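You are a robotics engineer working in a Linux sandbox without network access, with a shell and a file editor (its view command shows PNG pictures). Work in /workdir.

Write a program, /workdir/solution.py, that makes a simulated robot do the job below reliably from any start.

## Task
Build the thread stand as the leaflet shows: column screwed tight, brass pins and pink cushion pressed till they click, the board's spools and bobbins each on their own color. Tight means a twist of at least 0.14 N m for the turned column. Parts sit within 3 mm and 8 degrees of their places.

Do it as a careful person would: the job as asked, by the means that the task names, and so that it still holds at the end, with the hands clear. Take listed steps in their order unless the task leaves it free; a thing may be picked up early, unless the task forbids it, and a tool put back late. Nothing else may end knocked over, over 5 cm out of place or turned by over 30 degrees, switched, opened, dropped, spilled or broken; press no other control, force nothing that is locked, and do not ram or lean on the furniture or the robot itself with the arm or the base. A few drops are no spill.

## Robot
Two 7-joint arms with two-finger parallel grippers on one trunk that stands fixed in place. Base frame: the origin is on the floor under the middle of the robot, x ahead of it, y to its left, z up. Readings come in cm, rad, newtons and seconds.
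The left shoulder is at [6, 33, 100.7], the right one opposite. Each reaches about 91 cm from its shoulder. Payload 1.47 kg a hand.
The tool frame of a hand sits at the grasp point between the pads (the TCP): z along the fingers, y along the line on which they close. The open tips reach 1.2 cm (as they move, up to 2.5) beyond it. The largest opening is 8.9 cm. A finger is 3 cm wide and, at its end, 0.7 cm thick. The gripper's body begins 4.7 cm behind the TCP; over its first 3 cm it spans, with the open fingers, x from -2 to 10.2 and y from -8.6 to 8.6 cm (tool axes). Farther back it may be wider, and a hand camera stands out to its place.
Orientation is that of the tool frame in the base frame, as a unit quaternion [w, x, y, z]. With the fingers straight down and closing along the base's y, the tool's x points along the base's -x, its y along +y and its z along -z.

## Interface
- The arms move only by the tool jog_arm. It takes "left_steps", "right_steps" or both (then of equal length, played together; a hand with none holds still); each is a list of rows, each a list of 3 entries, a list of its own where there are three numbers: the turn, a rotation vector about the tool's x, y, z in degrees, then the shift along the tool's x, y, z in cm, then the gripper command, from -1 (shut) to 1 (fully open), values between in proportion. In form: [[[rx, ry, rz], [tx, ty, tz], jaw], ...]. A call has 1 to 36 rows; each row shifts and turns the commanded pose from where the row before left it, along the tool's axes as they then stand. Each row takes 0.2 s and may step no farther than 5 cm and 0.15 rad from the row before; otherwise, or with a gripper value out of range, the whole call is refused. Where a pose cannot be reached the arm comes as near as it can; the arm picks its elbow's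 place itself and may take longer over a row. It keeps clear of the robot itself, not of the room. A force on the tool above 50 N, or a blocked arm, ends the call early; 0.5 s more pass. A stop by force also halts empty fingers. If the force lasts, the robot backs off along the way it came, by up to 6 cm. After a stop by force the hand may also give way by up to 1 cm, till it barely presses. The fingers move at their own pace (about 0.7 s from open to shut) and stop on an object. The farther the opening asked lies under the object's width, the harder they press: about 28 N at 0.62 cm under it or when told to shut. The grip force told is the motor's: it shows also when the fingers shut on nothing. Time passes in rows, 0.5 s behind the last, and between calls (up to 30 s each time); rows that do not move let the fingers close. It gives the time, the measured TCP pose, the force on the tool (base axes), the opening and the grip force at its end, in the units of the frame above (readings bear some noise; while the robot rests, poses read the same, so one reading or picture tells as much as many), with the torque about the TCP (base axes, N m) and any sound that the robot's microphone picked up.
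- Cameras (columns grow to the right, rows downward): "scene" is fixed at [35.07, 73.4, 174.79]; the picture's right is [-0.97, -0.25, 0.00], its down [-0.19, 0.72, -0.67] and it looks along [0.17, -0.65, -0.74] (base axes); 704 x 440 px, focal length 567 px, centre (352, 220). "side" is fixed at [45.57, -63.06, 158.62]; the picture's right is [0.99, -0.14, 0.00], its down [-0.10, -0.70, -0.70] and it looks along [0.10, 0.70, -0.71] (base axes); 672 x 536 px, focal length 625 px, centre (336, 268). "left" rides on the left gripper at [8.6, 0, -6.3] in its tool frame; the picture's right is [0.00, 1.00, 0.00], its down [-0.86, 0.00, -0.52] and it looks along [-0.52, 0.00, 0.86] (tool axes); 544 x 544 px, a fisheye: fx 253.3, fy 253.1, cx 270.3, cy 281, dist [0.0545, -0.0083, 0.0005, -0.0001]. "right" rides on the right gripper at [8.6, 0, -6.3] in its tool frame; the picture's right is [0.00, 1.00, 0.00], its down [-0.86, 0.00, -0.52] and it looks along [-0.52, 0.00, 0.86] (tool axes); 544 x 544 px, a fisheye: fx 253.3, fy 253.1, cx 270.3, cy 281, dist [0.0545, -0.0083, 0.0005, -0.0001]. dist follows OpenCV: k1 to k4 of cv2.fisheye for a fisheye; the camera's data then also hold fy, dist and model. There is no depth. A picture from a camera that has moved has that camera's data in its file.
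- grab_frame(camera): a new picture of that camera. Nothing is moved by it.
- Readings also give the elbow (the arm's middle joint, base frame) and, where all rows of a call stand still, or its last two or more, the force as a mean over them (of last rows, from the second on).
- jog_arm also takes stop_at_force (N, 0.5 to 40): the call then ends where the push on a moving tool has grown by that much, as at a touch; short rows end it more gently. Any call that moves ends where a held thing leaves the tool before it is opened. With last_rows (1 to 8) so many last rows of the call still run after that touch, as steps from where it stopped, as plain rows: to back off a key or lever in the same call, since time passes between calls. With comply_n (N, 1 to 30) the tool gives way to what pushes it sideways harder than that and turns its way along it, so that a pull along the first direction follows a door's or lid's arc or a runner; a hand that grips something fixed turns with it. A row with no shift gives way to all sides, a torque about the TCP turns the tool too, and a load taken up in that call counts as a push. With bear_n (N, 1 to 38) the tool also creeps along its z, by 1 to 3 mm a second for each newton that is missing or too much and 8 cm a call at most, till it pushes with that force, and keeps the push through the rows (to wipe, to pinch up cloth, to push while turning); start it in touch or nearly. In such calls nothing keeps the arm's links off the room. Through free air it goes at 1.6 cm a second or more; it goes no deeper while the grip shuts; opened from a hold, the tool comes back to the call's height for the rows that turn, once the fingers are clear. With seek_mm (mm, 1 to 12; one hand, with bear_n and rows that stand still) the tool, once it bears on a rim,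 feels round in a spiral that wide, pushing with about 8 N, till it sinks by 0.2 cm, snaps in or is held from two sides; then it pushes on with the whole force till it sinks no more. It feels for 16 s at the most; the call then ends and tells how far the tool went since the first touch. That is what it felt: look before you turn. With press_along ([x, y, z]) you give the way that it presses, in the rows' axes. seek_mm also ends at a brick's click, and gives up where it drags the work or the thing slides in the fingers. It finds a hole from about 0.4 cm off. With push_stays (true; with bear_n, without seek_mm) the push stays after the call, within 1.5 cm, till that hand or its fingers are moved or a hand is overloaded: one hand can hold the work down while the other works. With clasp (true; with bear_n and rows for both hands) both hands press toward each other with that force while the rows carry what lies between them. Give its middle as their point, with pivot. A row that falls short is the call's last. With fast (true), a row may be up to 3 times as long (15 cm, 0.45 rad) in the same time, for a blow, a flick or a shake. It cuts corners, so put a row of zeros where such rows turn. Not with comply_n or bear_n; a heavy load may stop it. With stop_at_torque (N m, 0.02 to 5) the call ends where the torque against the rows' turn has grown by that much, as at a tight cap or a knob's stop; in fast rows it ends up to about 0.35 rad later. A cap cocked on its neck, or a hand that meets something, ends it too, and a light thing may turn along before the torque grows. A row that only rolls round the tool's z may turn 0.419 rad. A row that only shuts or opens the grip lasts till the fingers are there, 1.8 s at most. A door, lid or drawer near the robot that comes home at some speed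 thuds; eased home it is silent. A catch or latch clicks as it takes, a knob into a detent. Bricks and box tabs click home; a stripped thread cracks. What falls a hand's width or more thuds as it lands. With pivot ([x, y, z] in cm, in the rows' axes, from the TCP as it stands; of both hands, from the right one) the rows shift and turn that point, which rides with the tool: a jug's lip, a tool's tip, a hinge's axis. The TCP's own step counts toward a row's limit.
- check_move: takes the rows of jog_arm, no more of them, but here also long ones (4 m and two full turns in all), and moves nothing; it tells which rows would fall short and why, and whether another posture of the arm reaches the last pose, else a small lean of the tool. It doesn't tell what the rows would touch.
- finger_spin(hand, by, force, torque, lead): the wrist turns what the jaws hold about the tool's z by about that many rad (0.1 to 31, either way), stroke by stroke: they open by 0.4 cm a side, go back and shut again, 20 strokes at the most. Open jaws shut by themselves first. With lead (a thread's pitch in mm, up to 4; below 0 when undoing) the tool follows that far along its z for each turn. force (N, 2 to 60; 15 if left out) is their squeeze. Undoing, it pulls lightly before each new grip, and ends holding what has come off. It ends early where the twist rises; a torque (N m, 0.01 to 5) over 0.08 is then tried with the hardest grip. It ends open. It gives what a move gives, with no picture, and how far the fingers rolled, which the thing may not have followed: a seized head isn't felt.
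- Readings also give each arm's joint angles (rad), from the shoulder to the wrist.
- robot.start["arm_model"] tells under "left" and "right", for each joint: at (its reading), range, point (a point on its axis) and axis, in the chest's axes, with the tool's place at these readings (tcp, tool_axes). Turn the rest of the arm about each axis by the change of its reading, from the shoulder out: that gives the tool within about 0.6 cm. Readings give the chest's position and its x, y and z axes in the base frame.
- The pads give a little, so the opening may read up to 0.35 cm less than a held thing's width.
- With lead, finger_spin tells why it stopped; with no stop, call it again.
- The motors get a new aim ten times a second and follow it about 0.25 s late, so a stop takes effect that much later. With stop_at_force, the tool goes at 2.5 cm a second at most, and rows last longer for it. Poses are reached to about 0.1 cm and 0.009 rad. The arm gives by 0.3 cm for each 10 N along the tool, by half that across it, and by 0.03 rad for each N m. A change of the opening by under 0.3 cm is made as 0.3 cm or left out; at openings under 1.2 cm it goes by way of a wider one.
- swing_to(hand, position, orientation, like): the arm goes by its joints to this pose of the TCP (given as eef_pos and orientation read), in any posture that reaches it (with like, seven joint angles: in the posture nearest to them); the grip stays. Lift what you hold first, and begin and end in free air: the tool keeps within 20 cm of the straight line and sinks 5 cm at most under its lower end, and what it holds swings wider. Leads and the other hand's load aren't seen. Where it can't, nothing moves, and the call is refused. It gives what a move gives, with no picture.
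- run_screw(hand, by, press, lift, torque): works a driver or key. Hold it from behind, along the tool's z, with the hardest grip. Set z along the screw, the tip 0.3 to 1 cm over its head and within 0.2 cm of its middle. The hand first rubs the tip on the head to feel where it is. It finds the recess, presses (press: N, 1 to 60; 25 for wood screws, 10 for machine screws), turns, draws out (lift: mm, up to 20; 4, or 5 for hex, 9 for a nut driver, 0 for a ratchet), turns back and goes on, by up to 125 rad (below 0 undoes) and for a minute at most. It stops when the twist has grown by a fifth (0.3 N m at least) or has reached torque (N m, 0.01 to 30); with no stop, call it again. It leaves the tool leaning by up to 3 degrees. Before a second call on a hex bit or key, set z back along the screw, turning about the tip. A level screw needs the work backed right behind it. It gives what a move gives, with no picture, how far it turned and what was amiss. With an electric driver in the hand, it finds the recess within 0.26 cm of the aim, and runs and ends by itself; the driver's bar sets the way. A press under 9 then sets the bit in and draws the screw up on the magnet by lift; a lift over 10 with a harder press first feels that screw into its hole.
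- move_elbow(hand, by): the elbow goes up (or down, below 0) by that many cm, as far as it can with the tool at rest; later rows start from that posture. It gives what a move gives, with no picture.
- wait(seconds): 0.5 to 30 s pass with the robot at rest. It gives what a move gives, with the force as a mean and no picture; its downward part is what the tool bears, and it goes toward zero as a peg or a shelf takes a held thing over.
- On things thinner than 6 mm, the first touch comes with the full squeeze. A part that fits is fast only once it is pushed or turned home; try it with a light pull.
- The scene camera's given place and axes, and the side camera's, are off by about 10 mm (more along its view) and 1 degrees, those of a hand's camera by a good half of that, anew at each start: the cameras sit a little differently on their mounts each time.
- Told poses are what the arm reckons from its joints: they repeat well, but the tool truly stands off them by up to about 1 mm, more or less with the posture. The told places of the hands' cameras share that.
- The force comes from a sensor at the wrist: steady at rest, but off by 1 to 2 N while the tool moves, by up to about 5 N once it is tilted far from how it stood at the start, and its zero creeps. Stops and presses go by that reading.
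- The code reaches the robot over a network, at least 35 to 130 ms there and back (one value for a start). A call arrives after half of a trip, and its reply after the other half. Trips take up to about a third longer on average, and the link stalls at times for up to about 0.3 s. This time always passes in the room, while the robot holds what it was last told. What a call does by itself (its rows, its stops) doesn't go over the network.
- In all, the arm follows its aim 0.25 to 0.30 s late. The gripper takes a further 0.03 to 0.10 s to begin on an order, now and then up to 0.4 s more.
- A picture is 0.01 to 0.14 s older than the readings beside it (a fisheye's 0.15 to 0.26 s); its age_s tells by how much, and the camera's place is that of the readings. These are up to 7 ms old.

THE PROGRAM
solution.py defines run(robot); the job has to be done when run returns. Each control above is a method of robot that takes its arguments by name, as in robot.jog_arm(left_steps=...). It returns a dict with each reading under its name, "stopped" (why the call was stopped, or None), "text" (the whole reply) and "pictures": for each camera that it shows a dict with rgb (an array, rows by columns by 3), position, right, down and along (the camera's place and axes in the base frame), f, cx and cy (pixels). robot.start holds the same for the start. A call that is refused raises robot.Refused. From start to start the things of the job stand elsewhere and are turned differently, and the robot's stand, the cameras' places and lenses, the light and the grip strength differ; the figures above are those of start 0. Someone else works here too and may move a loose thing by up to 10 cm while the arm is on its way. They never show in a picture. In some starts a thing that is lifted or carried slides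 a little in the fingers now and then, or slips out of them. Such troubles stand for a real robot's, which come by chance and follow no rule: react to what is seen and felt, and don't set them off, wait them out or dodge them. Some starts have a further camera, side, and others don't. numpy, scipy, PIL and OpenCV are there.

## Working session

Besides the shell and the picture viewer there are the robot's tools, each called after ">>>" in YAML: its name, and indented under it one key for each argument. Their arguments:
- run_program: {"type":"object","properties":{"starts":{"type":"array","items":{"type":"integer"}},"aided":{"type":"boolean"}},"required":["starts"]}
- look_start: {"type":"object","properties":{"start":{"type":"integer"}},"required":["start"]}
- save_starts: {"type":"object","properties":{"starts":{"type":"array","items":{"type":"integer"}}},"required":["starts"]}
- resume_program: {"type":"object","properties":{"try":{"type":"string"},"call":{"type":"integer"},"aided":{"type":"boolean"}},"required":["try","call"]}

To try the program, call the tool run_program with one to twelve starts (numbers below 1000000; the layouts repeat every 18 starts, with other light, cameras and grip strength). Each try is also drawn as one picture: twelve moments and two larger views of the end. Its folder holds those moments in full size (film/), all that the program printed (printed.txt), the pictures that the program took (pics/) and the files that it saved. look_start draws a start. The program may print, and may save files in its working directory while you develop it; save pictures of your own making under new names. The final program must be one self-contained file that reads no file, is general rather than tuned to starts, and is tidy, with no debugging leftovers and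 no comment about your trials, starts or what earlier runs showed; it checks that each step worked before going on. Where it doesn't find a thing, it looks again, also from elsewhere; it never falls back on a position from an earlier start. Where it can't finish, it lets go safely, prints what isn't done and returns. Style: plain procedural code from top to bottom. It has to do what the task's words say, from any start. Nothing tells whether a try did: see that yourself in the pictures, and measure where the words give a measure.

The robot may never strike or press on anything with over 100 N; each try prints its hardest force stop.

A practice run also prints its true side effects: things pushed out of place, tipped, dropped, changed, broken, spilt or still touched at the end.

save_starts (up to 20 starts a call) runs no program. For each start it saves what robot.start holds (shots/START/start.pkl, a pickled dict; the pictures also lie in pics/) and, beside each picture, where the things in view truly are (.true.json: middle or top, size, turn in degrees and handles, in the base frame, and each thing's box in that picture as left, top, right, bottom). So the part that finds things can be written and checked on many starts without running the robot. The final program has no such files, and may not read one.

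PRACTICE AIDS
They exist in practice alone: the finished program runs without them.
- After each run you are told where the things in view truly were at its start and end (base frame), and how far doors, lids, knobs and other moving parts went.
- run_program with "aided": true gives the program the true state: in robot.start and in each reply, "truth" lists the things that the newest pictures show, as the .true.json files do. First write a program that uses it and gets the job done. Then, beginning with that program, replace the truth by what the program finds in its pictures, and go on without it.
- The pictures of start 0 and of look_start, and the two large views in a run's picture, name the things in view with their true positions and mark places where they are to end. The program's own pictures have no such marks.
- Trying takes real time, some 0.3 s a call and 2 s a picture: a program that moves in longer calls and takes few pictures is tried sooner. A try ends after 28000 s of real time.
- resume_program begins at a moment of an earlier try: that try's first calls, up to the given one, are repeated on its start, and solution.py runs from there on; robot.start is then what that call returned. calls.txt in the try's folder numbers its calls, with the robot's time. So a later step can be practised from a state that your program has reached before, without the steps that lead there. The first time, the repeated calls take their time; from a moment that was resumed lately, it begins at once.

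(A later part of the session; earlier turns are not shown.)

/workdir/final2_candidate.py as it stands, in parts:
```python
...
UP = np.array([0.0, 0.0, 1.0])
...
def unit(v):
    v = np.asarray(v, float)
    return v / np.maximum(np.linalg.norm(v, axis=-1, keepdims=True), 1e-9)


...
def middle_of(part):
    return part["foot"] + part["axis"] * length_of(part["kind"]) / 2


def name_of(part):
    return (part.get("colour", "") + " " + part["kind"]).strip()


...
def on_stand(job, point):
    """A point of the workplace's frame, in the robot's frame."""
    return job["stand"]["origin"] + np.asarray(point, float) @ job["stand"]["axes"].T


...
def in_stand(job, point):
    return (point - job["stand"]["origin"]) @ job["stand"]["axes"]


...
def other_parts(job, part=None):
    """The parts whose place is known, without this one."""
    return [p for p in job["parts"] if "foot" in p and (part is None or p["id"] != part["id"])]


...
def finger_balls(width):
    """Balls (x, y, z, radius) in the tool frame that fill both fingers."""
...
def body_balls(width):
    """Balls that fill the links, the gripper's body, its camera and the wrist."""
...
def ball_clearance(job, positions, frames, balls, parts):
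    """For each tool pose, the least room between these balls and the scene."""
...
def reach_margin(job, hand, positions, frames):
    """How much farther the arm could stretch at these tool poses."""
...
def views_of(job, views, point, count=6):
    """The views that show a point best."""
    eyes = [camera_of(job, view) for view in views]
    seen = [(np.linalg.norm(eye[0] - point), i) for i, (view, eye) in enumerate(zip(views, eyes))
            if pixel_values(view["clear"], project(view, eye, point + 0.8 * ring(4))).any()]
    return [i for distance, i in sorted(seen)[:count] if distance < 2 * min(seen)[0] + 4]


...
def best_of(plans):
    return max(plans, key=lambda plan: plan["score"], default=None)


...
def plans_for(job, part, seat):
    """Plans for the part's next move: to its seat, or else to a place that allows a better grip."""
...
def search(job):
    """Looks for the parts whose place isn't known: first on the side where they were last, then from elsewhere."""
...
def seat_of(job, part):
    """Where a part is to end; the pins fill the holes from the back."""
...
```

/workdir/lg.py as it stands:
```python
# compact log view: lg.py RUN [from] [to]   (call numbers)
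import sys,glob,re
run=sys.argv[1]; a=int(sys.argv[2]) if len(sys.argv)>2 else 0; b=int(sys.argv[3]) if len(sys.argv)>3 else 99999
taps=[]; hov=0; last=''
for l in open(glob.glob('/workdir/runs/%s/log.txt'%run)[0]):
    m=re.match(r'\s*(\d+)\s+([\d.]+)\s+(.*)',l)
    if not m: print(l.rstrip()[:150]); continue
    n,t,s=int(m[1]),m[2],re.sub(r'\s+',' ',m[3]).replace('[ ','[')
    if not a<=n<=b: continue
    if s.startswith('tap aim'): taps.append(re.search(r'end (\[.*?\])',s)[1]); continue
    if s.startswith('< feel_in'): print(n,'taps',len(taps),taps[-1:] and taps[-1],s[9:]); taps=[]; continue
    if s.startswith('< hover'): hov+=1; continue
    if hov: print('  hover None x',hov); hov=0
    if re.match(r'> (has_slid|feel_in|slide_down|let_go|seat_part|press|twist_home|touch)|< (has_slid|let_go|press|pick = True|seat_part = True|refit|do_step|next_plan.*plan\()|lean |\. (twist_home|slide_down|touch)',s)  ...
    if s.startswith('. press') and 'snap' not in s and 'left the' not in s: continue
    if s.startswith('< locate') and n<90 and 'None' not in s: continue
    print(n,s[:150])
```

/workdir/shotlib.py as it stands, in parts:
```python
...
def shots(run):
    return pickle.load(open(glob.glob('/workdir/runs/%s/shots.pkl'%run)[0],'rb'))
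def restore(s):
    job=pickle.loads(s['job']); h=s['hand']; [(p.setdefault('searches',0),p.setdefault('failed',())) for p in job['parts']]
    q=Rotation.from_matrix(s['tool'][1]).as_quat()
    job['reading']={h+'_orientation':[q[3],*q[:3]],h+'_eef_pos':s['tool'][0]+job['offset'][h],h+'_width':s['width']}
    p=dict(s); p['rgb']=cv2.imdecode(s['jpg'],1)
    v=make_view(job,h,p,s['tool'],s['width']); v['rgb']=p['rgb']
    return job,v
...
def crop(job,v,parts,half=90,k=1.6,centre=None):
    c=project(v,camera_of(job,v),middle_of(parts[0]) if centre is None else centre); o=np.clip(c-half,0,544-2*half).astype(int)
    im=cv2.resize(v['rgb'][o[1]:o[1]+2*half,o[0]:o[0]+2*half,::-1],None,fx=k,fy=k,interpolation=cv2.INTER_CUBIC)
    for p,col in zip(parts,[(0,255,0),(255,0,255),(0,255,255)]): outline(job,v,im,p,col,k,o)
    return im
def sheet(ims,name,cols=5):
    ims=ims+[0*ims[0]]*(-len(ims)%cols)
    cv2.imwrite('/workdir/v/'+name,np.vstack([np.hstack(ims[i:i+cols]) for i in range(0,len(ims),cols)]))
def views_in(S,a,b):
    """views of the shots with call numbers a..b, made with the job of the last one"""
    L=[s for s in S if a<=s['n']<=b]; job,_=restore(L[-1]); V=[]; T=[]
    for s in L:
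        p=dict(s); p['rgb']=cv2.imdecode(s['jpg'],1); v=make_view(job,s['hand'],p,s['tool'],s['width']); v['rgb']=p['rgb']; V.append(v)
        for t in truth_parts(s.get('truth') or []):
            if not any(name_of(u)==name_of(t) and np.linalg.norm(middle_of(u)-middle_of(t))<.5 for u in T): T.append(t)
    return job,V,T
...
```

```bash
cd /workdir && cat > slips.py <<'E'
import glob,re
tot=0
for f in sorted(glob.glob('runs/*/log.txt')):
    run=f.split('/')[1]
    if int(run[:3])<15: continue
    tot+=1; last=None; out=[]
    for l in open(f):
        m=re.search(r'> pick plan\((\w+) ([a-z ]+?) -?\d',l)
        if m: last=m[2]
        if 'left the tool' in l:
            out.append('%s@%s:%s'%(last,l.split()[0],l.split()[3]))
    p=open(f.replace('log.txt','printed.txt')).read()
    print(run,'OK' if 'is built' in p else 'FAIL',out)
print(tot)
E
python slips.py | cut -c1-170
```

```text
018_start17 FAIL []
019_start0 FAIL []
019_start11 FAIL []
019_start14 FAIL []
019_start16 OK []
020_start0 FAIL []
020_start10 OK ['None@433:pick', 'None@459:travel']
020_start11 FAIL ['None@301:travel']
020_start14 OK []
022_start0 FAIL ['None@894:travel']
023_start0 OK ['None@313:travel']
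023_start1 OK []
023_start2 OK []
023_start3 OK []
023_start4 OK []
023_start5 OK []
024_start11 OK ['None@399:travel', 'None@469:pick', 'None@503:travel']
024_start12 OK ['None@379:travel']
024_start13 OK []
024_start15 OK []
024_start16 OK ['None@239:travel', 'None@325:travel']
024_start17 OK []
024_start6 OK ['None@212:pick']
024_start7 OK []
024_start8 OK []
024_start9 OK []
028_start114 OK []
029_start1 OK []
029_start2 OK []
029_start3 FAIL ['None@99:pick', 'None@136:travel', 'None@483:travel']
029_start7 FAIL ['None@106:unwind']
030_start0 FAIL ['None@125:travel']
030_start13 OK []
030_start4 FAIL ['None@438:travel']
030_start5 FAIL ['None@334:press']
030_start8 FAIL []
030_start9 FAIL []
37
```

```bash
cd /workdir && sed -i "s/m=re.search(r'> pick plan\\\\((\\\\w+) (\[a-z \]+?) -?\\\\d',l)/m=re.search(r'> pick plan.(\\\\w+) ([a-z ]+?) -?\\\\d',re.sub(r'\\\\s+',' ',l))/" slips.py && python slips.py | grep @ | cut -c1-170; grep -m3 "pick" runs/024_start11/log.txt | cut -c1-200; cat src/x_debug.py | cut -c1-260
```

```text
020_start10 OK ['green bobbin@433:pick', 'green bobbin@459:travel']
020_start11 FAIL ['green spool@301:travel']
022_start0 FAIL ['pin@894:travel']
023_start0 OK ['green spool@313:travel']
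024_start11 OK ['pin@399:travel', 'pin@469:pick', 'pin@503:travel']
024_start12 OK ['yellow bobbin@379:travel']
024_start16 OK ['pin@239:travel', 'pin@325:travel']
024_start6 OK ['pin@212:pick']
029_start3 FAIL ['column@99:pick', 'column@136:travel', 'green spool@483:travel']
029_start7 FAIL ['column@106:unwind']
030_start0 FAIL ['column@125:travel']
030_start4 FAIL ['pin@438:travel']
030_start5 FAIL ['pin@334:press']
 116  216.7   > pick  plan(left column 3.7 w2.55+1.3 slant 59 lean 38 roll -88 final)
 124  230.4   < pick = True
 254  425.6   > pick  plan(right column 6.4 w2.55+1.3 slant 14 lean 15 roll 4 final)


# ======================================================== DEV ONLY
import time as _time, pickle as _pickle, traceback as _tb
np.set_printoptions(precision=2, suppress=True, linewidth=200)
_LOG=open('log.txt','w'); _D=[0]; _J={}; _N=[0]; _SHOTS=[]; _T0=_time.time()
def log(*a):
    j=_J.get('job'); print('%4d %6.1f'%(_N[0],j['reading']['time'] if j else 0),' '*_D[0],*a,file=_LOG,flush=True)
def _short(v):
    j=_J.get('job')
    if isinstance(v,dict) and 'robot' in v: return ''
    if isinstance(v,dict) and 'score' in v: return 'plan(%s %s %.1f w%.2f+%.1f slant %d lean %d roll %d %s)'%(v['hand'],name_of(v['part']),v['score'],v['width'],v['opening']-v['width'],np.degrees(np.arctan2(v['part']['axis']@v['frame'][:,0],-v['part']['axis']@
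    if isinstance(v,dict) and 'kind' in v: return name_of(v)+(' %s %s'%(in_stand(j,middle_of(v)),v['axis']) if 'foot' in v else '')+(' m%.2f c%.2f'%(v['match'],v.get('cover',9)) if 'match' in v else '')
    if isinstance(v,dict): return '{}'
    if isinstance(v,(list,tuple)): return '[%d]'%len(v)+(_short(v[0]) if len(v) and isinstance(v[0],dict) and 'score' in v[0] else '')
    if isinstance(v,np.ndarray): return str(v) if v.size<7 else ''
    if isinstance(v,float): return '%.2f'%v
    return str(v)
def _trace(name,enter=True,only_fail=False):
    f=globals()[name]
    def g(*a,**k):
        if enter: log('>',name,*[_short(x) for x in a])
        _D[0]+=1; _J.setdefault('stack',[]).append(name)
        try: r=f(*a,**k)
        finally: _D[0]-=1; _J['stack'].pop()
        if not only_fail or r is None or r is False: log('<',name,*([] if enter else [_short(x) for x in a]),'=',_short(r))
        return r
    globals()[name]=g
class _Robot:
    def __init__(s,r): s.r=r; s.start=r.start; s.Refused=r.Refused
    def __getattr__(s,n):
        def f(**k):
            _N[0]+=1; r=getattr(s.r,n)(**k)
            if n=='grab_frame':
                j=_J['job']; h=k['camera']; _J['truth']=r.get('truth')
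                p=dict(r['pictures'][h]); p['jpg']=cv2.imencode('.jpg',p.pop('rgb'),[cv2.IMWRITE_JPEG_QUALITY,97,cv2.IMWRITE_JPEG_SAMPLING_FACTOR,cv2.IMWRITE_JPEG_SAMPLING_FACTOR_444])[1]
                p.update(hand=h,n=_N[0],stack=list(_J['stack']),tool=pose_of(j,h),width=width_of(j,h),truth=r.get('truth'),job=_pickle.dumps({a:b for a,b in j.items() if a not in('robot','reading')})); _SHOTS.append(p)
            elif n!='check_move':
                h=k.get('hand') or ('left' if 'left_steps' in k else 'right'); st=_J['stack'][-1] if _J['stack'] else ''
                if r.get('heard') or (r['stopped'] and st not in('tap',)) or st in('press','slide_down','twist_home','touch'):
                    log('  .',st,np.array(r[h+'_eef_pos']),'F',np.array(r[h+'_force']),'T',np.array(r[h+'_wrist_torque']),'w',r[h+'_width'],r[h+'_gripper_force'],r.get('heard',''),(r['stopped'] or '').split(': ')[-1][:60])
                if 'short' in r['text']: log('  SHORT',[l for l in r['text'].split('\n') if 'short' in l])
            return r
        return f
def _true_error(part):
    ts=[t for t in truth_parts(_J.get('truth') or []) if name_of(t)==name_of(part)]
    if not ts: return ''
    t=min(ts,key=lambda t:np.linalg.norm(middle_of(t)-middle_of(part)))
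    return 'true-est %s tilt %.0f'%(middle_of(t)-middle_of(part),angle_between(t['axis'],UP))
_new_job=new_job
def new_job(robot):
    _J['stack']=[]; _J['job']=_new_job(_Robot(robot)); return _J['job']
_tap=tap
def tap(job,hand,start,frame,*a):
    n=_N[0]; _J['stack'].append('tap'); r=_tap(job,hand,start,frame,*a); _J['stack'].pop()
    log('tap aim',start-_J['home'],'end',r-_J['home'],'F',np.array(job['reading'][hand+'_force'])-_J['f0'],'' if job['reading']['stopped'] else 'free','again%d'%(_N[0]-n-2)*(_N[0]-n>2)); return r
_feel=feel_in
def feel_in(job,hand,home,frame,seat):
    _J['home']=home; _J['f0']=force_on(job,hand); log('lean %d'%angle_between(frame[:,2],-UP),'x',frame[:,0]); return _feel(job,hand,home,frame,seat)
_fl=feel_length
def feel_length(job,hand,home,frame,seat):
    _J['home']=home; _J['f0']=force_on(job,hand); r=_fl(job,hand,home,frame,seat); log('longer',None if r is None else (r-home)[2]); return r
_check=has_slid
def has_slid(job,hand):
    a=held_part(job,hand); r=_check(job,hand)
    b=held_part(job,hand); log('hold',job['load'][hand]['foot'],job['load'][hand]['axis'],'SLID %s %.1f'%(middle_of(b)-middle_of(a),angle_between(a['axis'],b['axis'])) if r else '',_true_error(b)); return r
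_fos=found_on_seat
def found_on_seat(job,views,part):
    r=_fos(job,views,part); log('on seat',name_of(part),len(views),r,_true_error(placed(part,part['seat']['foot'],UP))); return r
_gb=get_bearings
def get_bearings(job,hand):
    r=_gb(job,hand); log('bearings',hand,job.get('base'),job['mount'][hand],job['offset'][hand]); return r
for _n in 'unwind search look_closer pick seat_part set_down screw_tight press feel_in slide_down touch click_home twist_home has_slid let_go'.split(): _trace(_n)
for _n in 'locate next_plan refit_base do_step'.split(): _trace(_n,False)
for _n in 'travel way_out hover reach_around'.split(): _trace(_n,False,True)
_sa=seen_again
def seen_again(job,views,part,*a,**k):
    r=_sa(job,views,part,*a,**k)
    if r is None or _J['stack'][-1]!='forget_moved': log('seen_again',_short(part),'->',None if r is None else '%s m%.2f c%.2f %s'%(middle_of(r)-middle_of(part),r['match'],r['cover'],_true_error(r)))
    return r
_fm=forget_moved
def forget_moved(*a):
    _J['stack'].append('forget_moved'); r=_fm(*a); _J['stack'].pop(); return r
_fr=follow_route
def follow_route(job,hand,*a):
    r=_fr(job,hand,*a); J=np.array(job['reading'][hand+'_joint angles'])
    if abs(J[4])>1.3 or abs(J[2])>1.7 or J[5]<-.2: log('joints',hand,J,'loaded' if job['load'][hand] else '')
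    return r
_run=run
def run(robot):
    try: _run(robot)
    except Exception: log(_tb.format_exc()); print('CRASH',_tb.format_exc()[-400:])
    log('end; real %.0f s'%(_time.time()-_T0)); _pickle.dump(_SHOTS,open('shots.pkl','wb'))
```

```bash
cd /workdir && cat > t4.py <<'E'
from shotlib import *
S=shots('030_start4')
job,V,T=views_in(S,953,964)
P=[t for t in T if t['kind']=='pin']
for p in P: print(in_stand(job,middle_of(p)),p['axis'])
c=on_stand(job,(-11.74,-10.08,-2.23))
job2,V2,_=views_in(S,861,953)
idx=views_of(job2,V2,c,7)
ims=[crop(job,v,[],75,2,c) for v in V+[V2[i] for i in idx]]
sheet(ims,'a.png',5)
print(len(ims))
E
OMP_NUM_THREADS=1 python t4.py; cat src/c_look.py | sed -n 1,120p
```

```text
[-11.7  -10.14  -2.16] [ 0.39  0.91 -0.14]
[4.05 4.12 2.64] [-0. -0.  1.]
[-4.45  3.99  2.64] [-0.09  0.   -1.  ]
[ 4.08 -4.08  2.64] [-0.02 -0.01  1.  ]
11


# ---------------------------------------------------------------- pictures

def camera_of(job, view, mount=None):
    """Place and axes of a view's camera, corrected by how it truly sits on its hand."""
    mount = job["mount"][view["hand"]] if mount is None else mount
    return view["position"] - job["offset"][view["hand"]] + view["axes"] @ mount[:3], view["axes"] @ turn(mount[3:])


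def bent(view, angle):
    k1, k2, k3, k4 = view["dist"]
    square = angle * angle
    return angle * (1 + square * (k1 + square * (k2 + square * (k3 + square * k4))))


def project(view, camera, points):
    local = (points - camera[0]) @ camera[1]
    radius = np.hypot(local[..., 0], local[..., 1]) + 1e-9
    scale = bent(view, np.minimum(np.arctan2(radius, local[..., 2]), 1.5)) / radius
    return local[..., :2] * scale[..., None] * view["focal"] + view["centre"]


def rays(view, camera, pixels):
    flat = (pixels - view["centre"]) / view["focal"]
    angles = np.linspace(0, 1.5, 300)
    angle = np.interp(np.linalg.norm(flat, axis=-1), bent(view, angles), angles)[..., None]
    return np.concatenate([unit(flat) * np.sin(angle), np.cos(angle)], axis=-1) @ camera[1].T


def pixel_values(image, pixels):
    """Values at the nearest pixels; the picture's border stands for all that lies outside."""
    columns = np.clip(pixels[..., 0] + 0.5, 0, image.shape[1] - 1).astype(np.intp)
    rows = np.clip(pixels[..., 1] + 0.5, 0, image.shape[0] - 1).astype(np.intp)
    return image[rows, columns]


def clear_pixels(view, camera, tool, width):
    """Where a picture shows the room and not the gripper or the lens's rim."""
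    height, breadth = view["shape"]
    clear = np.zeros((height, breadth), np.uint8)
    cv2.circle(clear, tuple(int(v) for v in view["centre"]), int(1.1 * view["focal"][0]), 1, -1)
    clear[[0, 1, -2, -1]] = clear[:, [0, 1, -2, -1]] = 0
    pad, tip = width / 2, tip_reach(width)
    for side in (-1, 1):
        fingers = [(x, side * (pad + y), tip - z) for x in (-1.5, 1.5)
                   for y, z in ((0, 0), (0.8, 0), (1.5, 1.2), (0, 3), (1.6, 3), (0, 5), (4, 5))]
        corners = project(view, camera, tool[0] + np.array(fingers) @ tool[1].T)
        cv2.fillConvexPoly(clear, cv2.convexHull(corners.round().astype(np.int32)), 0)
    clear[int(project(view, camera, tool[0] + tool[1] @ (2.4, 0, -4.2))[1]):] = 0
    return cv2.erode(clear, np.ones((5, 5), np.uint8)) > 0


def grey_of(job, view, rgb):
    """The colour that the grey board has in this picture."""
    samples = rgb[::8, ::8][view["clear"][::8, ::8]]
    if "stand" in job:
        x, y = np.meshgrid(np.arange(-9.5, 9.6), np.arange(-32, 32.1))
        points = np.stack([x, y, 0 * x + BOARD[2][1]], axis=-1)[(np.abs(x) > 8.5) | (np.abs(y) > 9.5)]
        pixels = project(view, camera_of(job, view), on_stand(job, points))
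        seen = pixel_values(view["clear"], pixels)
        if seen.sum() > 60:
            samples = pixel_values(rgb, pixels[seen])
    brightest = samples.max(axis=1)
    greyish = (samples.min(axis=1) > 0.7 * brightest) & (brightest > 50) & (brightest < 250)
    return np.median(samples[greyish], axis=0) if greyish.sum() > 20 else np.full(3, 140, np.float32)


def make_view(job, hand, picture, tool, width):
    """A picture with its camera, and with its colours balanced on the board."""
    left, _, right = np.linalg.svd(np.array([picture["right"], picture["down"], picture["along"]]).T)
    view = dict(hand=hand, position=np.array(picture["position"]), axes=left @ right, dist=picture["dist"],
                focal=np.array([picture["f"], picture["fy"]]), centre=np.array([picture["cx"], picture["cy"]]),
                shape=picture["rgb"].shape[:2])
    view["clear"] = clear_pixels(view, camera_of(job, view), tool, width)
    rgb = cv2.GaussianBlur(picture["rgb"].astype(np.float32), (0, 0), 0.6)
    rgb = rgb * (np.float32(BOARD_GREY) / grey_of(job, view, rgb)).astype(np.float32)
    hue, saturation, value = cv2.split(cv2.cvtColor(rgb, cv2.COLOR_RGB2HSV))
    shares = dict(dark=(0.3 - value) / 0.15, white=(value - 0.6) / 0.1 * (saturation < 0.2))
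    for name, ranges in PAINTS.items():
        shares[name] = np.maximum.reduce([
            np.minimum.reduce([0.5 + ((high - low) / 2 - np.abs((hue - (low + high) / 2 + 180) % 360 - 180)) / 5,
                               0.5 + (saturation - least) / 0.14, (value - 0.03) / 0.04])
            for low, high, least in ranges])
    broad = cv2.morphologyEx((shares["brass"] > 0.1).astype(np.uint8), cv2.MORPH_OPEN, np.ones((15, 15), np.uint8))
    shares["brass"][cv2.dilate(broad, np.ones((9, 9), np.uint8)) > 0] = 0
    view["paint"] = {name: (255 * np.clip(share, 0, 1) * view["clear"]).astype(np.uint8)
                     for name, share in shares.items()}
    red, green, blue = cv2.split(np.log(rgb + 0.08))
    view["tones"] = np.dstack([(red + green + blue) / 4, red - green, (red + green) / 2 - blue])
    return view


def look(job, hand):
    picture = job["robot"].grab_frame(camera=hand)["pictures"][hand]
    return make_view(job, hand, picture, pose_of(job, hand), width_of(job, hand))


def nearest_edges(view, pixels, normals, reach):
    """Along each normal, the place and the strength of the best colour step within reach."""
    steps = np.arange(-reach - 1.5, reach + 1.6, 0.5)
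    line = (pixels[:, None] + steps[:, None] * normals[:, None]).astype(np.float32)
    tones = cv2.remap(view["tones"], line[..., 0], line[..., 1], cv2.INTER_LINEAR)
    rise = np.linalg.norm(tones[:, 4:] - tones[:, :-4], axis=2)
    before, middle, after, steps = rise[:, :-2], rise[:, 1:-1], rise[:, 2:], steps[3:-3]
    peaks = np.sqrt(middle) * (middle >= before) * (middle > after) * (1 - 0.5 * (steps / reach) ** 2)
    best = np.arange(len(pixels)), peaks.argmax(axis=1)
    bend = np.minimum(before[best] - 2 * middle[best] + after[best], -1e-6)
    offsets = steps[best[1]] + 0.25 * np.clip((before[best] - after[best]) / bend, -1, 1)
    strength = middle[best] * (peaks[best] > 0) * pixel_values(view["clear"], pixels)
    return pixels + offsets[:, None] * normals, strength


def normals_of(view, camera, points, tangents):
    """Pixels of points on an outline, with the outline's normals in the picture."""
    pixels = project(view, camera, points)
    along = unit(project(view, camera, points + 0.01 * tangents) - pixels)
    return pixels, np.c_[along[:, 1], -along[:, 0]]
```

View /workdir/v/a.png

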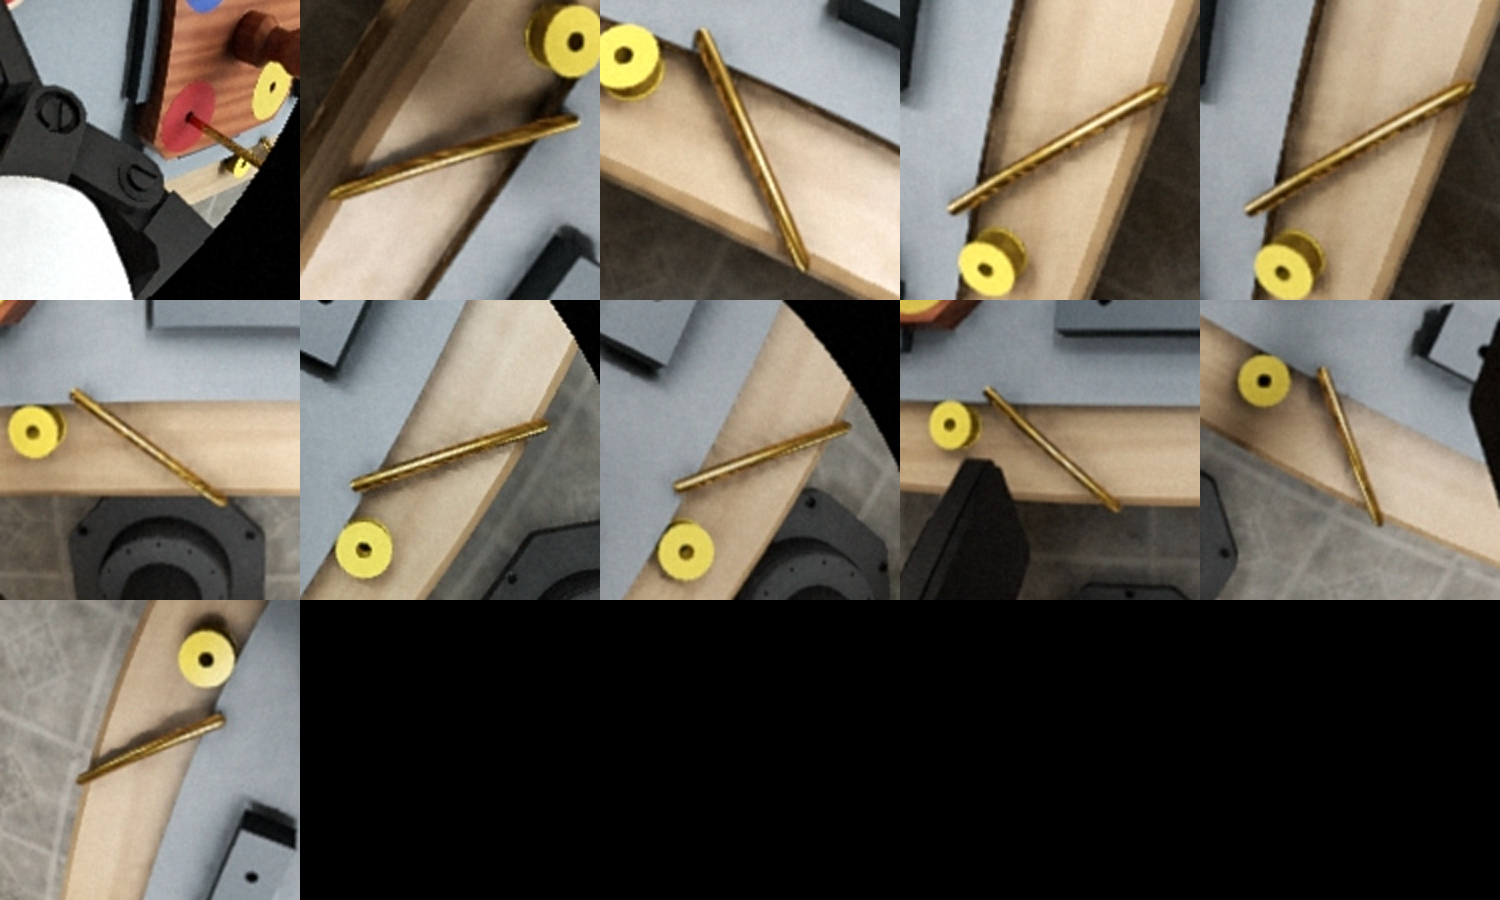

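```bash
cd /workdir && grep -n -E "^ *(73[0-9]|74[0-9]|75[0-8]) " runs/030_start4/log.txt | sed 's/  */ /g' | cut -c1-170 | awk '!/hover/ || c++<3' | head -40; cat > t5.py <<'E'
from shotlib import *
S=shots('030_start9')
s=[s for s in S if s['n']<=319][-1]; print(s['n'])
s=[s for s in S if s['n']>319][0]; print(s['n'])
job,_=restore(s)
part=[p for p in job['parts'] if p['kind']=='pin' and not p['done']][0]
part.update(foot=on_stand(job,(-1.5,-9.47,-1.75))-3.8*unit((1,.04,0)),axis=unit((1,.04,0)),failed=())
for p in other_parts(job): print(name_of(p),in_stand(job,middle_of(p)))
pl=plans_for(job,part,seat_of(job,part))
for p in pl: print(p['hand'],p['score'],in_stand(job,p['position']),p['frame'][:,0],p['frame'][:,2],p['opening'])
p=best_of(pl)
positions=p['position']+np.arange(0,10,.6)[:,None]*UP; fr=np.tile(p['frame'],(len(positions),1,1))
print(ball_clearance(job,positions,fr,finger_balls(p['opening']),other_parts(job)))
print(ball_clearance(job,positions,fr,body_balls(p['opening']),other_parts(job)))
print(reach_margin(job,p['hand'],positions,fr))
E
OMP_NUM_THREADS=1 python t5.py
```

```text
243: 733 1102.2 < pick = True
244: 733 1102.2 > seat_part right {}
245: 735 1108.1 joints right [ 0.56 0.22 0.12 2.09 -2.36 0.6 2.55] loaded
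246: 737 1113.9 tap aim [0.9 0. 3.66] end [0.97 0.04 1.22] F [0.13 0.13 0.8 ] 
247: 737 1113.9 longer 0.019165544727911765
248: 737 1113.9 > feel_in right [59.06 3.02 94.5 ] {}
249: 737 1113.9 lean 74 x [0.26 0.07 0.96]
250: 739 1116.9 tap aim [0. 0. 1.5] end [-0.02 0.03 0.7 ] F [-0.3 0. -0.5] free 
251: 739 1116.9 < feel_in = True
252: 740 1118.1 > press right 15 1.30 [-0.43 -0.33 4.6 ]
253: 741 1118.1 . press [59.05 2.99 94.87] F [-0.8 -0.1 4.9] T [-0.17 0.66 -0.03] w 0.48 25.7 
254: 742 1119.9 . press [59.07 3.01 94.51] F [-0.6 -0.1 5.2] T [-0.16 0.63 -0.02] w 0.48 26.2 
255: 743 1121.7 . press [59.07 3.01 94.51] F [-2. -1.3 9.4] T [-0.2 0.7 -0.01] w 0.48 25.6 
256: 744 1123.5 . press [59.02 3. 94.5 ] F [-1.8 -1.7 13.8] T [-0.23 0.63 -0.02] w 0.48 26.0 
257: 745 1125.3 . press [59.02 2.99 94.48] F [-2.9 -2.2 17.6] T [-0.27 0.69 -0.05] w 0.48 25.8 
258: 746 1126.9 . press [59.02 3. 94.48] F [-3.3 -2.7 18.7] T [-0.29 0.69 -0.03] w 0.48 25.9 
259: 747 1128.3 . press [59.01 2.97 94.48] F [-2.9 -2. 19.3] T [-0.23 0.62 -0.02] w 0.48 26.3 
260: 748 1129.7 . press [59. 2.97 94.48] F [-3.1 -1.9 20.5] T [-0.24 0.64 -0.03] w 0.48 25.4 
261: 749 1131.1 . press [59.02 2.96 94.48] F [-0.2 0.2 13.9] T [-0.13 0.49 -0.05] w 0.48 26.0 
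262: 750 1132.5 . press [59. 2.94 94.49] F [ 1.2 1. 10.4] T [-0.09 0.47 -0.04] w 0.48 26.7 
263: 751 1133.9 . press [58.99 2.95 94.49] F [0.9 0.7 8.5] T [-0.13 0.5 -0.06] w 0.48 26.2 
264: 752 1135.3 . press [58.99 2.94 94.49] F [2.2 1.2 5.9] T [-0.09 0.46 -0.04] w 0.48 25.5 
265: 752 1136.7 < press = None
266: 754 1138.7 < seat_part = None
267: 755 1140.6 > set_down right [12]
268: 755 1140.6 < hover right pin [-1.5 12. 1.8] [0. 0. 1.] m0.71 c0.97 [2] = None
269: 755 1140.6 < hover right pin [-4.5 19.5 1.8] [0. 0. 1.] m0.71 c0.97 [2] = None
270: 755 1140.6 < hover right pin [-4.5 15. -1.75] [ 1. -0. -0.] m0.71 c0.97 [2] = None
280: 755 1140.6 < set_down = None
281: 756 1140.6 . do_step [58.93 2.95 94.51] F [-0.4 -0.1 5.5] T [-0.17 0.64 -0.02] w 0.48 26.3 the force on the tool changed by as much as was asked; the c
282: 756 1143.8 > let_go right
283: 758 1146.7 < let_go = pin [-4.12 4.15 2.61] [-0. 0. -1.] m0.71 c0.97
284: 758 1146.7 > search 
296
322
cushion [  2.95 -20.41   0.05]
yellow spool [-2.56 29.2   0.  ]
red spool [-8.37 25.7  -0.  ]
green spool [14.07 31.14 -0.49]
blue spool [-0.5 10.9  0. ]
yellow bobbin [14.21 26.1  -2.3 ]
red bobbin [-3.47 18.7  -1.4 ]
green bobbin [-10.62   8.53  -1.9 ]
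blue bobbin [-8.  15.2 -1.4]
column [-0.01  0.02  5.1 ]
collar [  0.34 -12.48  -1.2 ]
pin [ 4.02 -4.15  2.6 ]
pin [-1.5  -9.47 -1.75]
pin [4.17 4.05 2.6 ]
pin [-4.03  4.2   2.6 ]Traceback (most recent call last):
  File "/workdir/t5.py", line 12, in <module>
    positions=p['position']+np.arange(0,10,.6)[:,None]*UP; fr=np.tile(p['frame'],(len(positions),1,1))
              ~^^^^^^^^^^^^
TypeError: 'NoneType' object is not subscriptable
```

```bash
cd /workdir && python lg.py 030_start8 100 | grep -v -E "joints|unwind|< search|hold |longer" | cut -c1-150 | awk '/PRACTICE/{f=1} f' | head -110
```

```text
213 PRACTICE DROP pin [-1.52 -12.1 5.36] [0. 0. 1.] m0.65 c0.15 5 11
214 < travel right [62.93 -5.18 98.5 ] = False
  hover None x 1
214 < seat_part = None
214 > search 
229 on seat pin 4 False true-est [0.26 8.18 0.13] tilt 1
229 < locate [5] pin = pin [-1.53 -12.01 1.8 ] [0. -0. 1.] m0.43 c0.58
229 > pick plan(right pin 6.8 w0.50+1.3 slant 0 lean 0 roll 3 final)
233 seen_again pin [-5.76 -22.15 1.8 ] [-0. -0. 1.] -> [0.07 -0.02 -0. ] m0.62 c0.15 true-est [0.03 0.03 0.13] tilt 0
238 PRACTICE DROP pin [1.22 -13.11 6.04] [-0. -0. 1.] m0.62 c0.15 9 15
239 < travel right [62.92 -5.18 98.5 ] = False
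  hover None x 1
239 < seat_part = None
239 > search 
254 on seat pin 4 False true-est [0.26 8.18 0.13] tilt 1
254 < locate [5] pin = pin [1.15 -13.11 1.8 ] [0. -0. 1.] m0.44 c0.64
254 > pick plan(right pin 6.8 w0.50+1.3 slant 0 lean 0 roll -6 final)
258 seen_again pin [-5.74 -26.96 1.8 ] [-0. -0. 1.] -> [0.04 0. -0. ] m0.54 c0.20 true-est [0.06 0.02 0.13] tilt 0
269 taps 2 [0.02 0.02 0.83]  = True
275 . press [63.04 -5.16 94.73] F [-0.5 -0.3 7.8] T [0.02 -0.13 0.01] w 0.48 26.2 snap 
280 < seat_part = None
280 > pick plan(right pin 6.8 w0.50+1.3 slant 0 lean 0 roll -34 final)
283 seen_again pin [1.15 -13.11 1.8 ] [0. -0. 1.] -> [-0.01 0.05 -0. ] m0.62 c0.38 true-est [0.07 -0.05 0.13] tilt 0
294 taps 3 [-0.1 -0. 0.86]  = True
300 . press [54.99 3.21 94.7 ] F [-0.7 -0.9 8.3] T [-0.06 -0.12 0.01] w 0.48 26.2 snap 
305 < seat_part = None
305 > pick plan(right pin 6.8 w0.50+1.3 slant 0 lean 0 roll -6 final)
308 seen_again pin [-1.53 -12.01 1.8 ] [0. -0. 1.] -> [0.03 -0.03 -0. ] m0.52 c0.72 true-est [0.01 0.01 0.13] tilt 0
318 taps 2 [0.01 0.05 0.85]  = True
323 . press [54.98 -4.85 94.77] F [0.4 -0.6 7.5] T [-0.04 -0.07 0. ] w 0.48 26.0 snap 
327 < seat_part = None
327 > pick plan(right red spool 4.7 w3.15+1.3 slant 59 lean 29 roll 126 final)
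330 seen_again red spool [-13.19 31.57 -1.3 ] [-0.99 -0.11 0. ] -> [-0.11 -0.08 -0. ] m0.59 c0.54 true-est [0.17 0.05 0.03] tilt 90
341 taps 1 [-0.07 -0.01 5.17]  = True
343 < slide_down = 0.43
347 on seat red spool 1 True true-est [0.07 -0.01 0.13] tilt 0
347 < seat_part = None
347 > pick plan(left yellow spool 6.8 w3.15+1.3 slant 0 lean 0 roll 0 final)
357 seen_again yellow spool [-1.54 21.01 0. ] [0. -0. 1.] -> [-0.05 0.03 0. ] m0.62 c0.99 true-est [0.1 -0.06 0.12] tilt 0
362 PRACTICE DROP yellow spool [-4.95 1.14 10.8 ] [-0. -0. 1.] m0.62 c0.99 18 21
363 . travel [53.97 0.15 101.72] F [-0.6 -0.1 -0.6] T [0.02 -0.09 0. ] w 3.67 0.0 thud 
363 < travel left [54.79 -4.98 101.83] = False
  hover None x 1
363 < seat_part = None
363 > search 
378 on seat yellow spool 3 False true-est [-0.64 5.19 0.13] tilt 0
378 < locate [5] yellow spool = None
419 on seat yellow spool 4 False true-est [-0.64 5.19 0.13] tilt 0
419 < locate [18] yellow spool = yellow spool [-4.92 1.14 2. ] [0. -0. 1.] m0.52 c0.71
419 > pick plan(right yellow spool 5.4 w3.15+1.3 slant 29 lean 30 roll 25 final)
423 seen_again yellow spool [-4.92 1.14 2. ] [0. -0. 1.] -> [-0.02 -0.03 0. ] m0.64 c1.00 true-est [0.11 0.06 0.12] tilt 0
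431 taps 1 [0.09 0.07 5.14]  = True
433 < slide_down = 0.38
437 on seat yellow spool 1 True true-est [0.16 0.09 0.13] tilt 0
437 < seat_part = None
437 > pick plan(left blue spool 6.8 w3.15+1.3 slant 0 lean 0 roll 3 final)
443 seen_again blue spool [-3.87 31.29 0. ] [-0. -0. 1.] -> [-0.07 0.07 0.01] m0.76 c0.98 true-est [0.11 -0.09 0.12] tilt 0
449 PRACTICE DROP blue spool [3.73 9.68 7.12] [0. 0. 1.] m0.76 c0.98 15 20
450 < travel left [63.08 3.01 101.89] = False
  hover None x 1
450 < seat_part = None
450 > search 
465 on seat blue spool 4 False true-est [-0.33 5.68 -1.87] tilt 0
465 < locate [5] blue spool = blue spool [3.74 9.64 0. ] [-0. 0. 1.] m0.55 c0.94
465 > pick plan(left blue spool 6.5 w3.15+1.3 slant 0 lean 0 roll -51 final)
469 seen_again blue spool [3.74 9.64 0. ] [-0. 0. 1.] -> [0.06 0.11 0.01] m0.75 c0.91 true-est [0.05 -0.06 0.12] tilt 0
480 taps 1 [0.02 -0.03 5.2 ]  = True
482 < slide_down = 0.31
486 on seat blue spool 1 True true-est [0.07 -0.12 0.13] tilt 0
486 < seat_part = None
486 > pick plan(left green spool 3.6 w3.15+1.3 slant -29 lean 60 roll -12 final)
489 seen_again green spool [15.76 31.04 -1.3 ] [-0.97 0.25 -0. ] -> [-0.02 0.05 -0.01] m0.70 c0.89 true-est [0.13 0.04 0.03] tilt 90
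494 PRACTICE DROP green spool [4.86 -0.94 10.92] [-0.24 0.31 0.92] m0.70 c0.89 23 28
495 < travel left [61.86 -6.26 101.27] = False
  hover None x 1
495 < seat_part = None
495 > search 
515 on seat green spool 3 False true-est [0.86 2.38 1.03] tilt 176
515 < locate [5] green spool = None
561 on seat green spool 4 False true-est [0.86 2.38 1.03] tilt 176
561 < locate [18] green spool = green spool [20.91 -27.1 -0.73] [0.59 -0.04 0.8 ] m0.18 c0.84
561 > look_closer [18] green spool [20.91 -27.1 -0.73] [0.59 -0.04 0.8 ] m0.18 c0.84
570 < locate [21] green spool [20.91 -27.1 -0.73] [0.59 -0.04 0.8 ] m0.18 c0.84 = None
570 < look_closer = None
570 < next_plan spool = None
570 > search 
662 on seat green spool 4 False true-est [0.86 2.38 1.03] tilt 176
662 < locate [30] green spool = None
662 < next_plan spool = None
662 > search 
756 on seat green spool 4 False true-est [0.86 2.38 1.03] tilt 176
756 < locate [30] green spool = None
756 < next_plan spool = None
756 > search 
850 on seat green spool 4 False true-est [0.86 2.38 1.03] tilt 176
850 < locate [30] green spool = None
850 < next_plan spool = None
850 > search 
944 on seat green spool 4 False true-est [0.86 2.38 1.03] tilt 176
944 < locate [30] green spool = None
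944 < next_plan spool = None
944 > search 
1038 on seat green spool 4 False true-est [0.86 2.38 1.03] tilt 176
1038 < locate [30] green spool = green spool [20.75 -28.17 -0.82] [0.82 0.05 0.58] m0.19 c0.93
1038 > look_closer [30] green spool [20.75 -28.17 -0.82] [0.82 0.05 0.58] m0.19 c0.93
1049 < locate [33] green spool [20.75 -28.17 -0.82] [0.82 0.05 0.58] m0.19 c0.93 = None
1049 < look_closer = None
1049 < next_plan spool = None
1051 end; real 1805 s
```

```bash
cd /workdir && grep -E "^ *(49[3-9]|50[0-9]) " runs/030_start8/log.txt | sed 's/  */ /g' | cut -c1-170; cat > t4.py <<'E'
from shotlib import *
S=shots('030_start8')
for s in S:
    if 480<s['n']<530:
        print(s['n'],s['hand'],[(t.get('name'),t.get('middle') or t.get('top'),t.get('tilt')) for t in s['truth'] if 'base' in t['name'] or t['name'].startswith('green sp')][:3])
job,V,T=views_in(S,516,561)
c=on_stand(job,(2,0,1))
idx=views_of(job,V,c,8)
sheet([crop(job,V[i],[],150,1.2,c) for i in idx],'a.png',4)
print([t for t in S[40]['truth']][:1])
E
OMP_NUM_THREADS=1 python t4.py | cut -c1-260
```

```text
 494 852.6 PRACTICE DROP green spool [ 4.86 -0.94 10.92] [-0.24 0.31 0.92] m0.70 c0.89 23 28
 495 853.7 < travel left [ 61.86 -6.26 101.27] = False
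 495 853.7 < hover left green spool [ 4.03 -4.18 2. ] [0. 0. 1.] m0.70 c0.89 [8.9 7.3] = None
 495 853.7 < seat_part = None
 495 853.7 > search 
 500 861.1 joints left [ 1.88 0.74 -1.85 2.13 0.84 1.02 -0.31] 
 503 863.4 joints left [ 1.76 0.62 -1.94 2.19 0.78 0.97 -0.53] 
 506 865.7 joints left [ 2.34 0.95 -2.25 2.79 1.31 0.65 -0.88] 
 506 865.7 > unwind left
 508 868.8 joints left [ 2.03 0.98 -2.93 2.54 0.8 1.21 -0.62] 
 509 873.6 < unwind = None
486 left [('thread stand base', None, 0)]
489 left []
498 left [('thread stand base', None, 4)]
501 left [('thread stand base', None, 4)]
504 left []
512 left [('thread stand base', None, 4)]
515 left [('thread stand base', None, 4)]
518 left [('thread stand base', None, 4)]
521 left [('thread stand base', None, 4)]
524 left [('thread stand base', None, 4)]
527 left [('thread stand base', None, 4)]
[{'name': 'green wooden spool', 'centre': [74.9, 30.1, 87.5], 'size': [3.2, 3.0, 4.0], 'yaw': -104.0, 'tilt': 90, 'foot_top_z': [85.5, 89.5]}]
```

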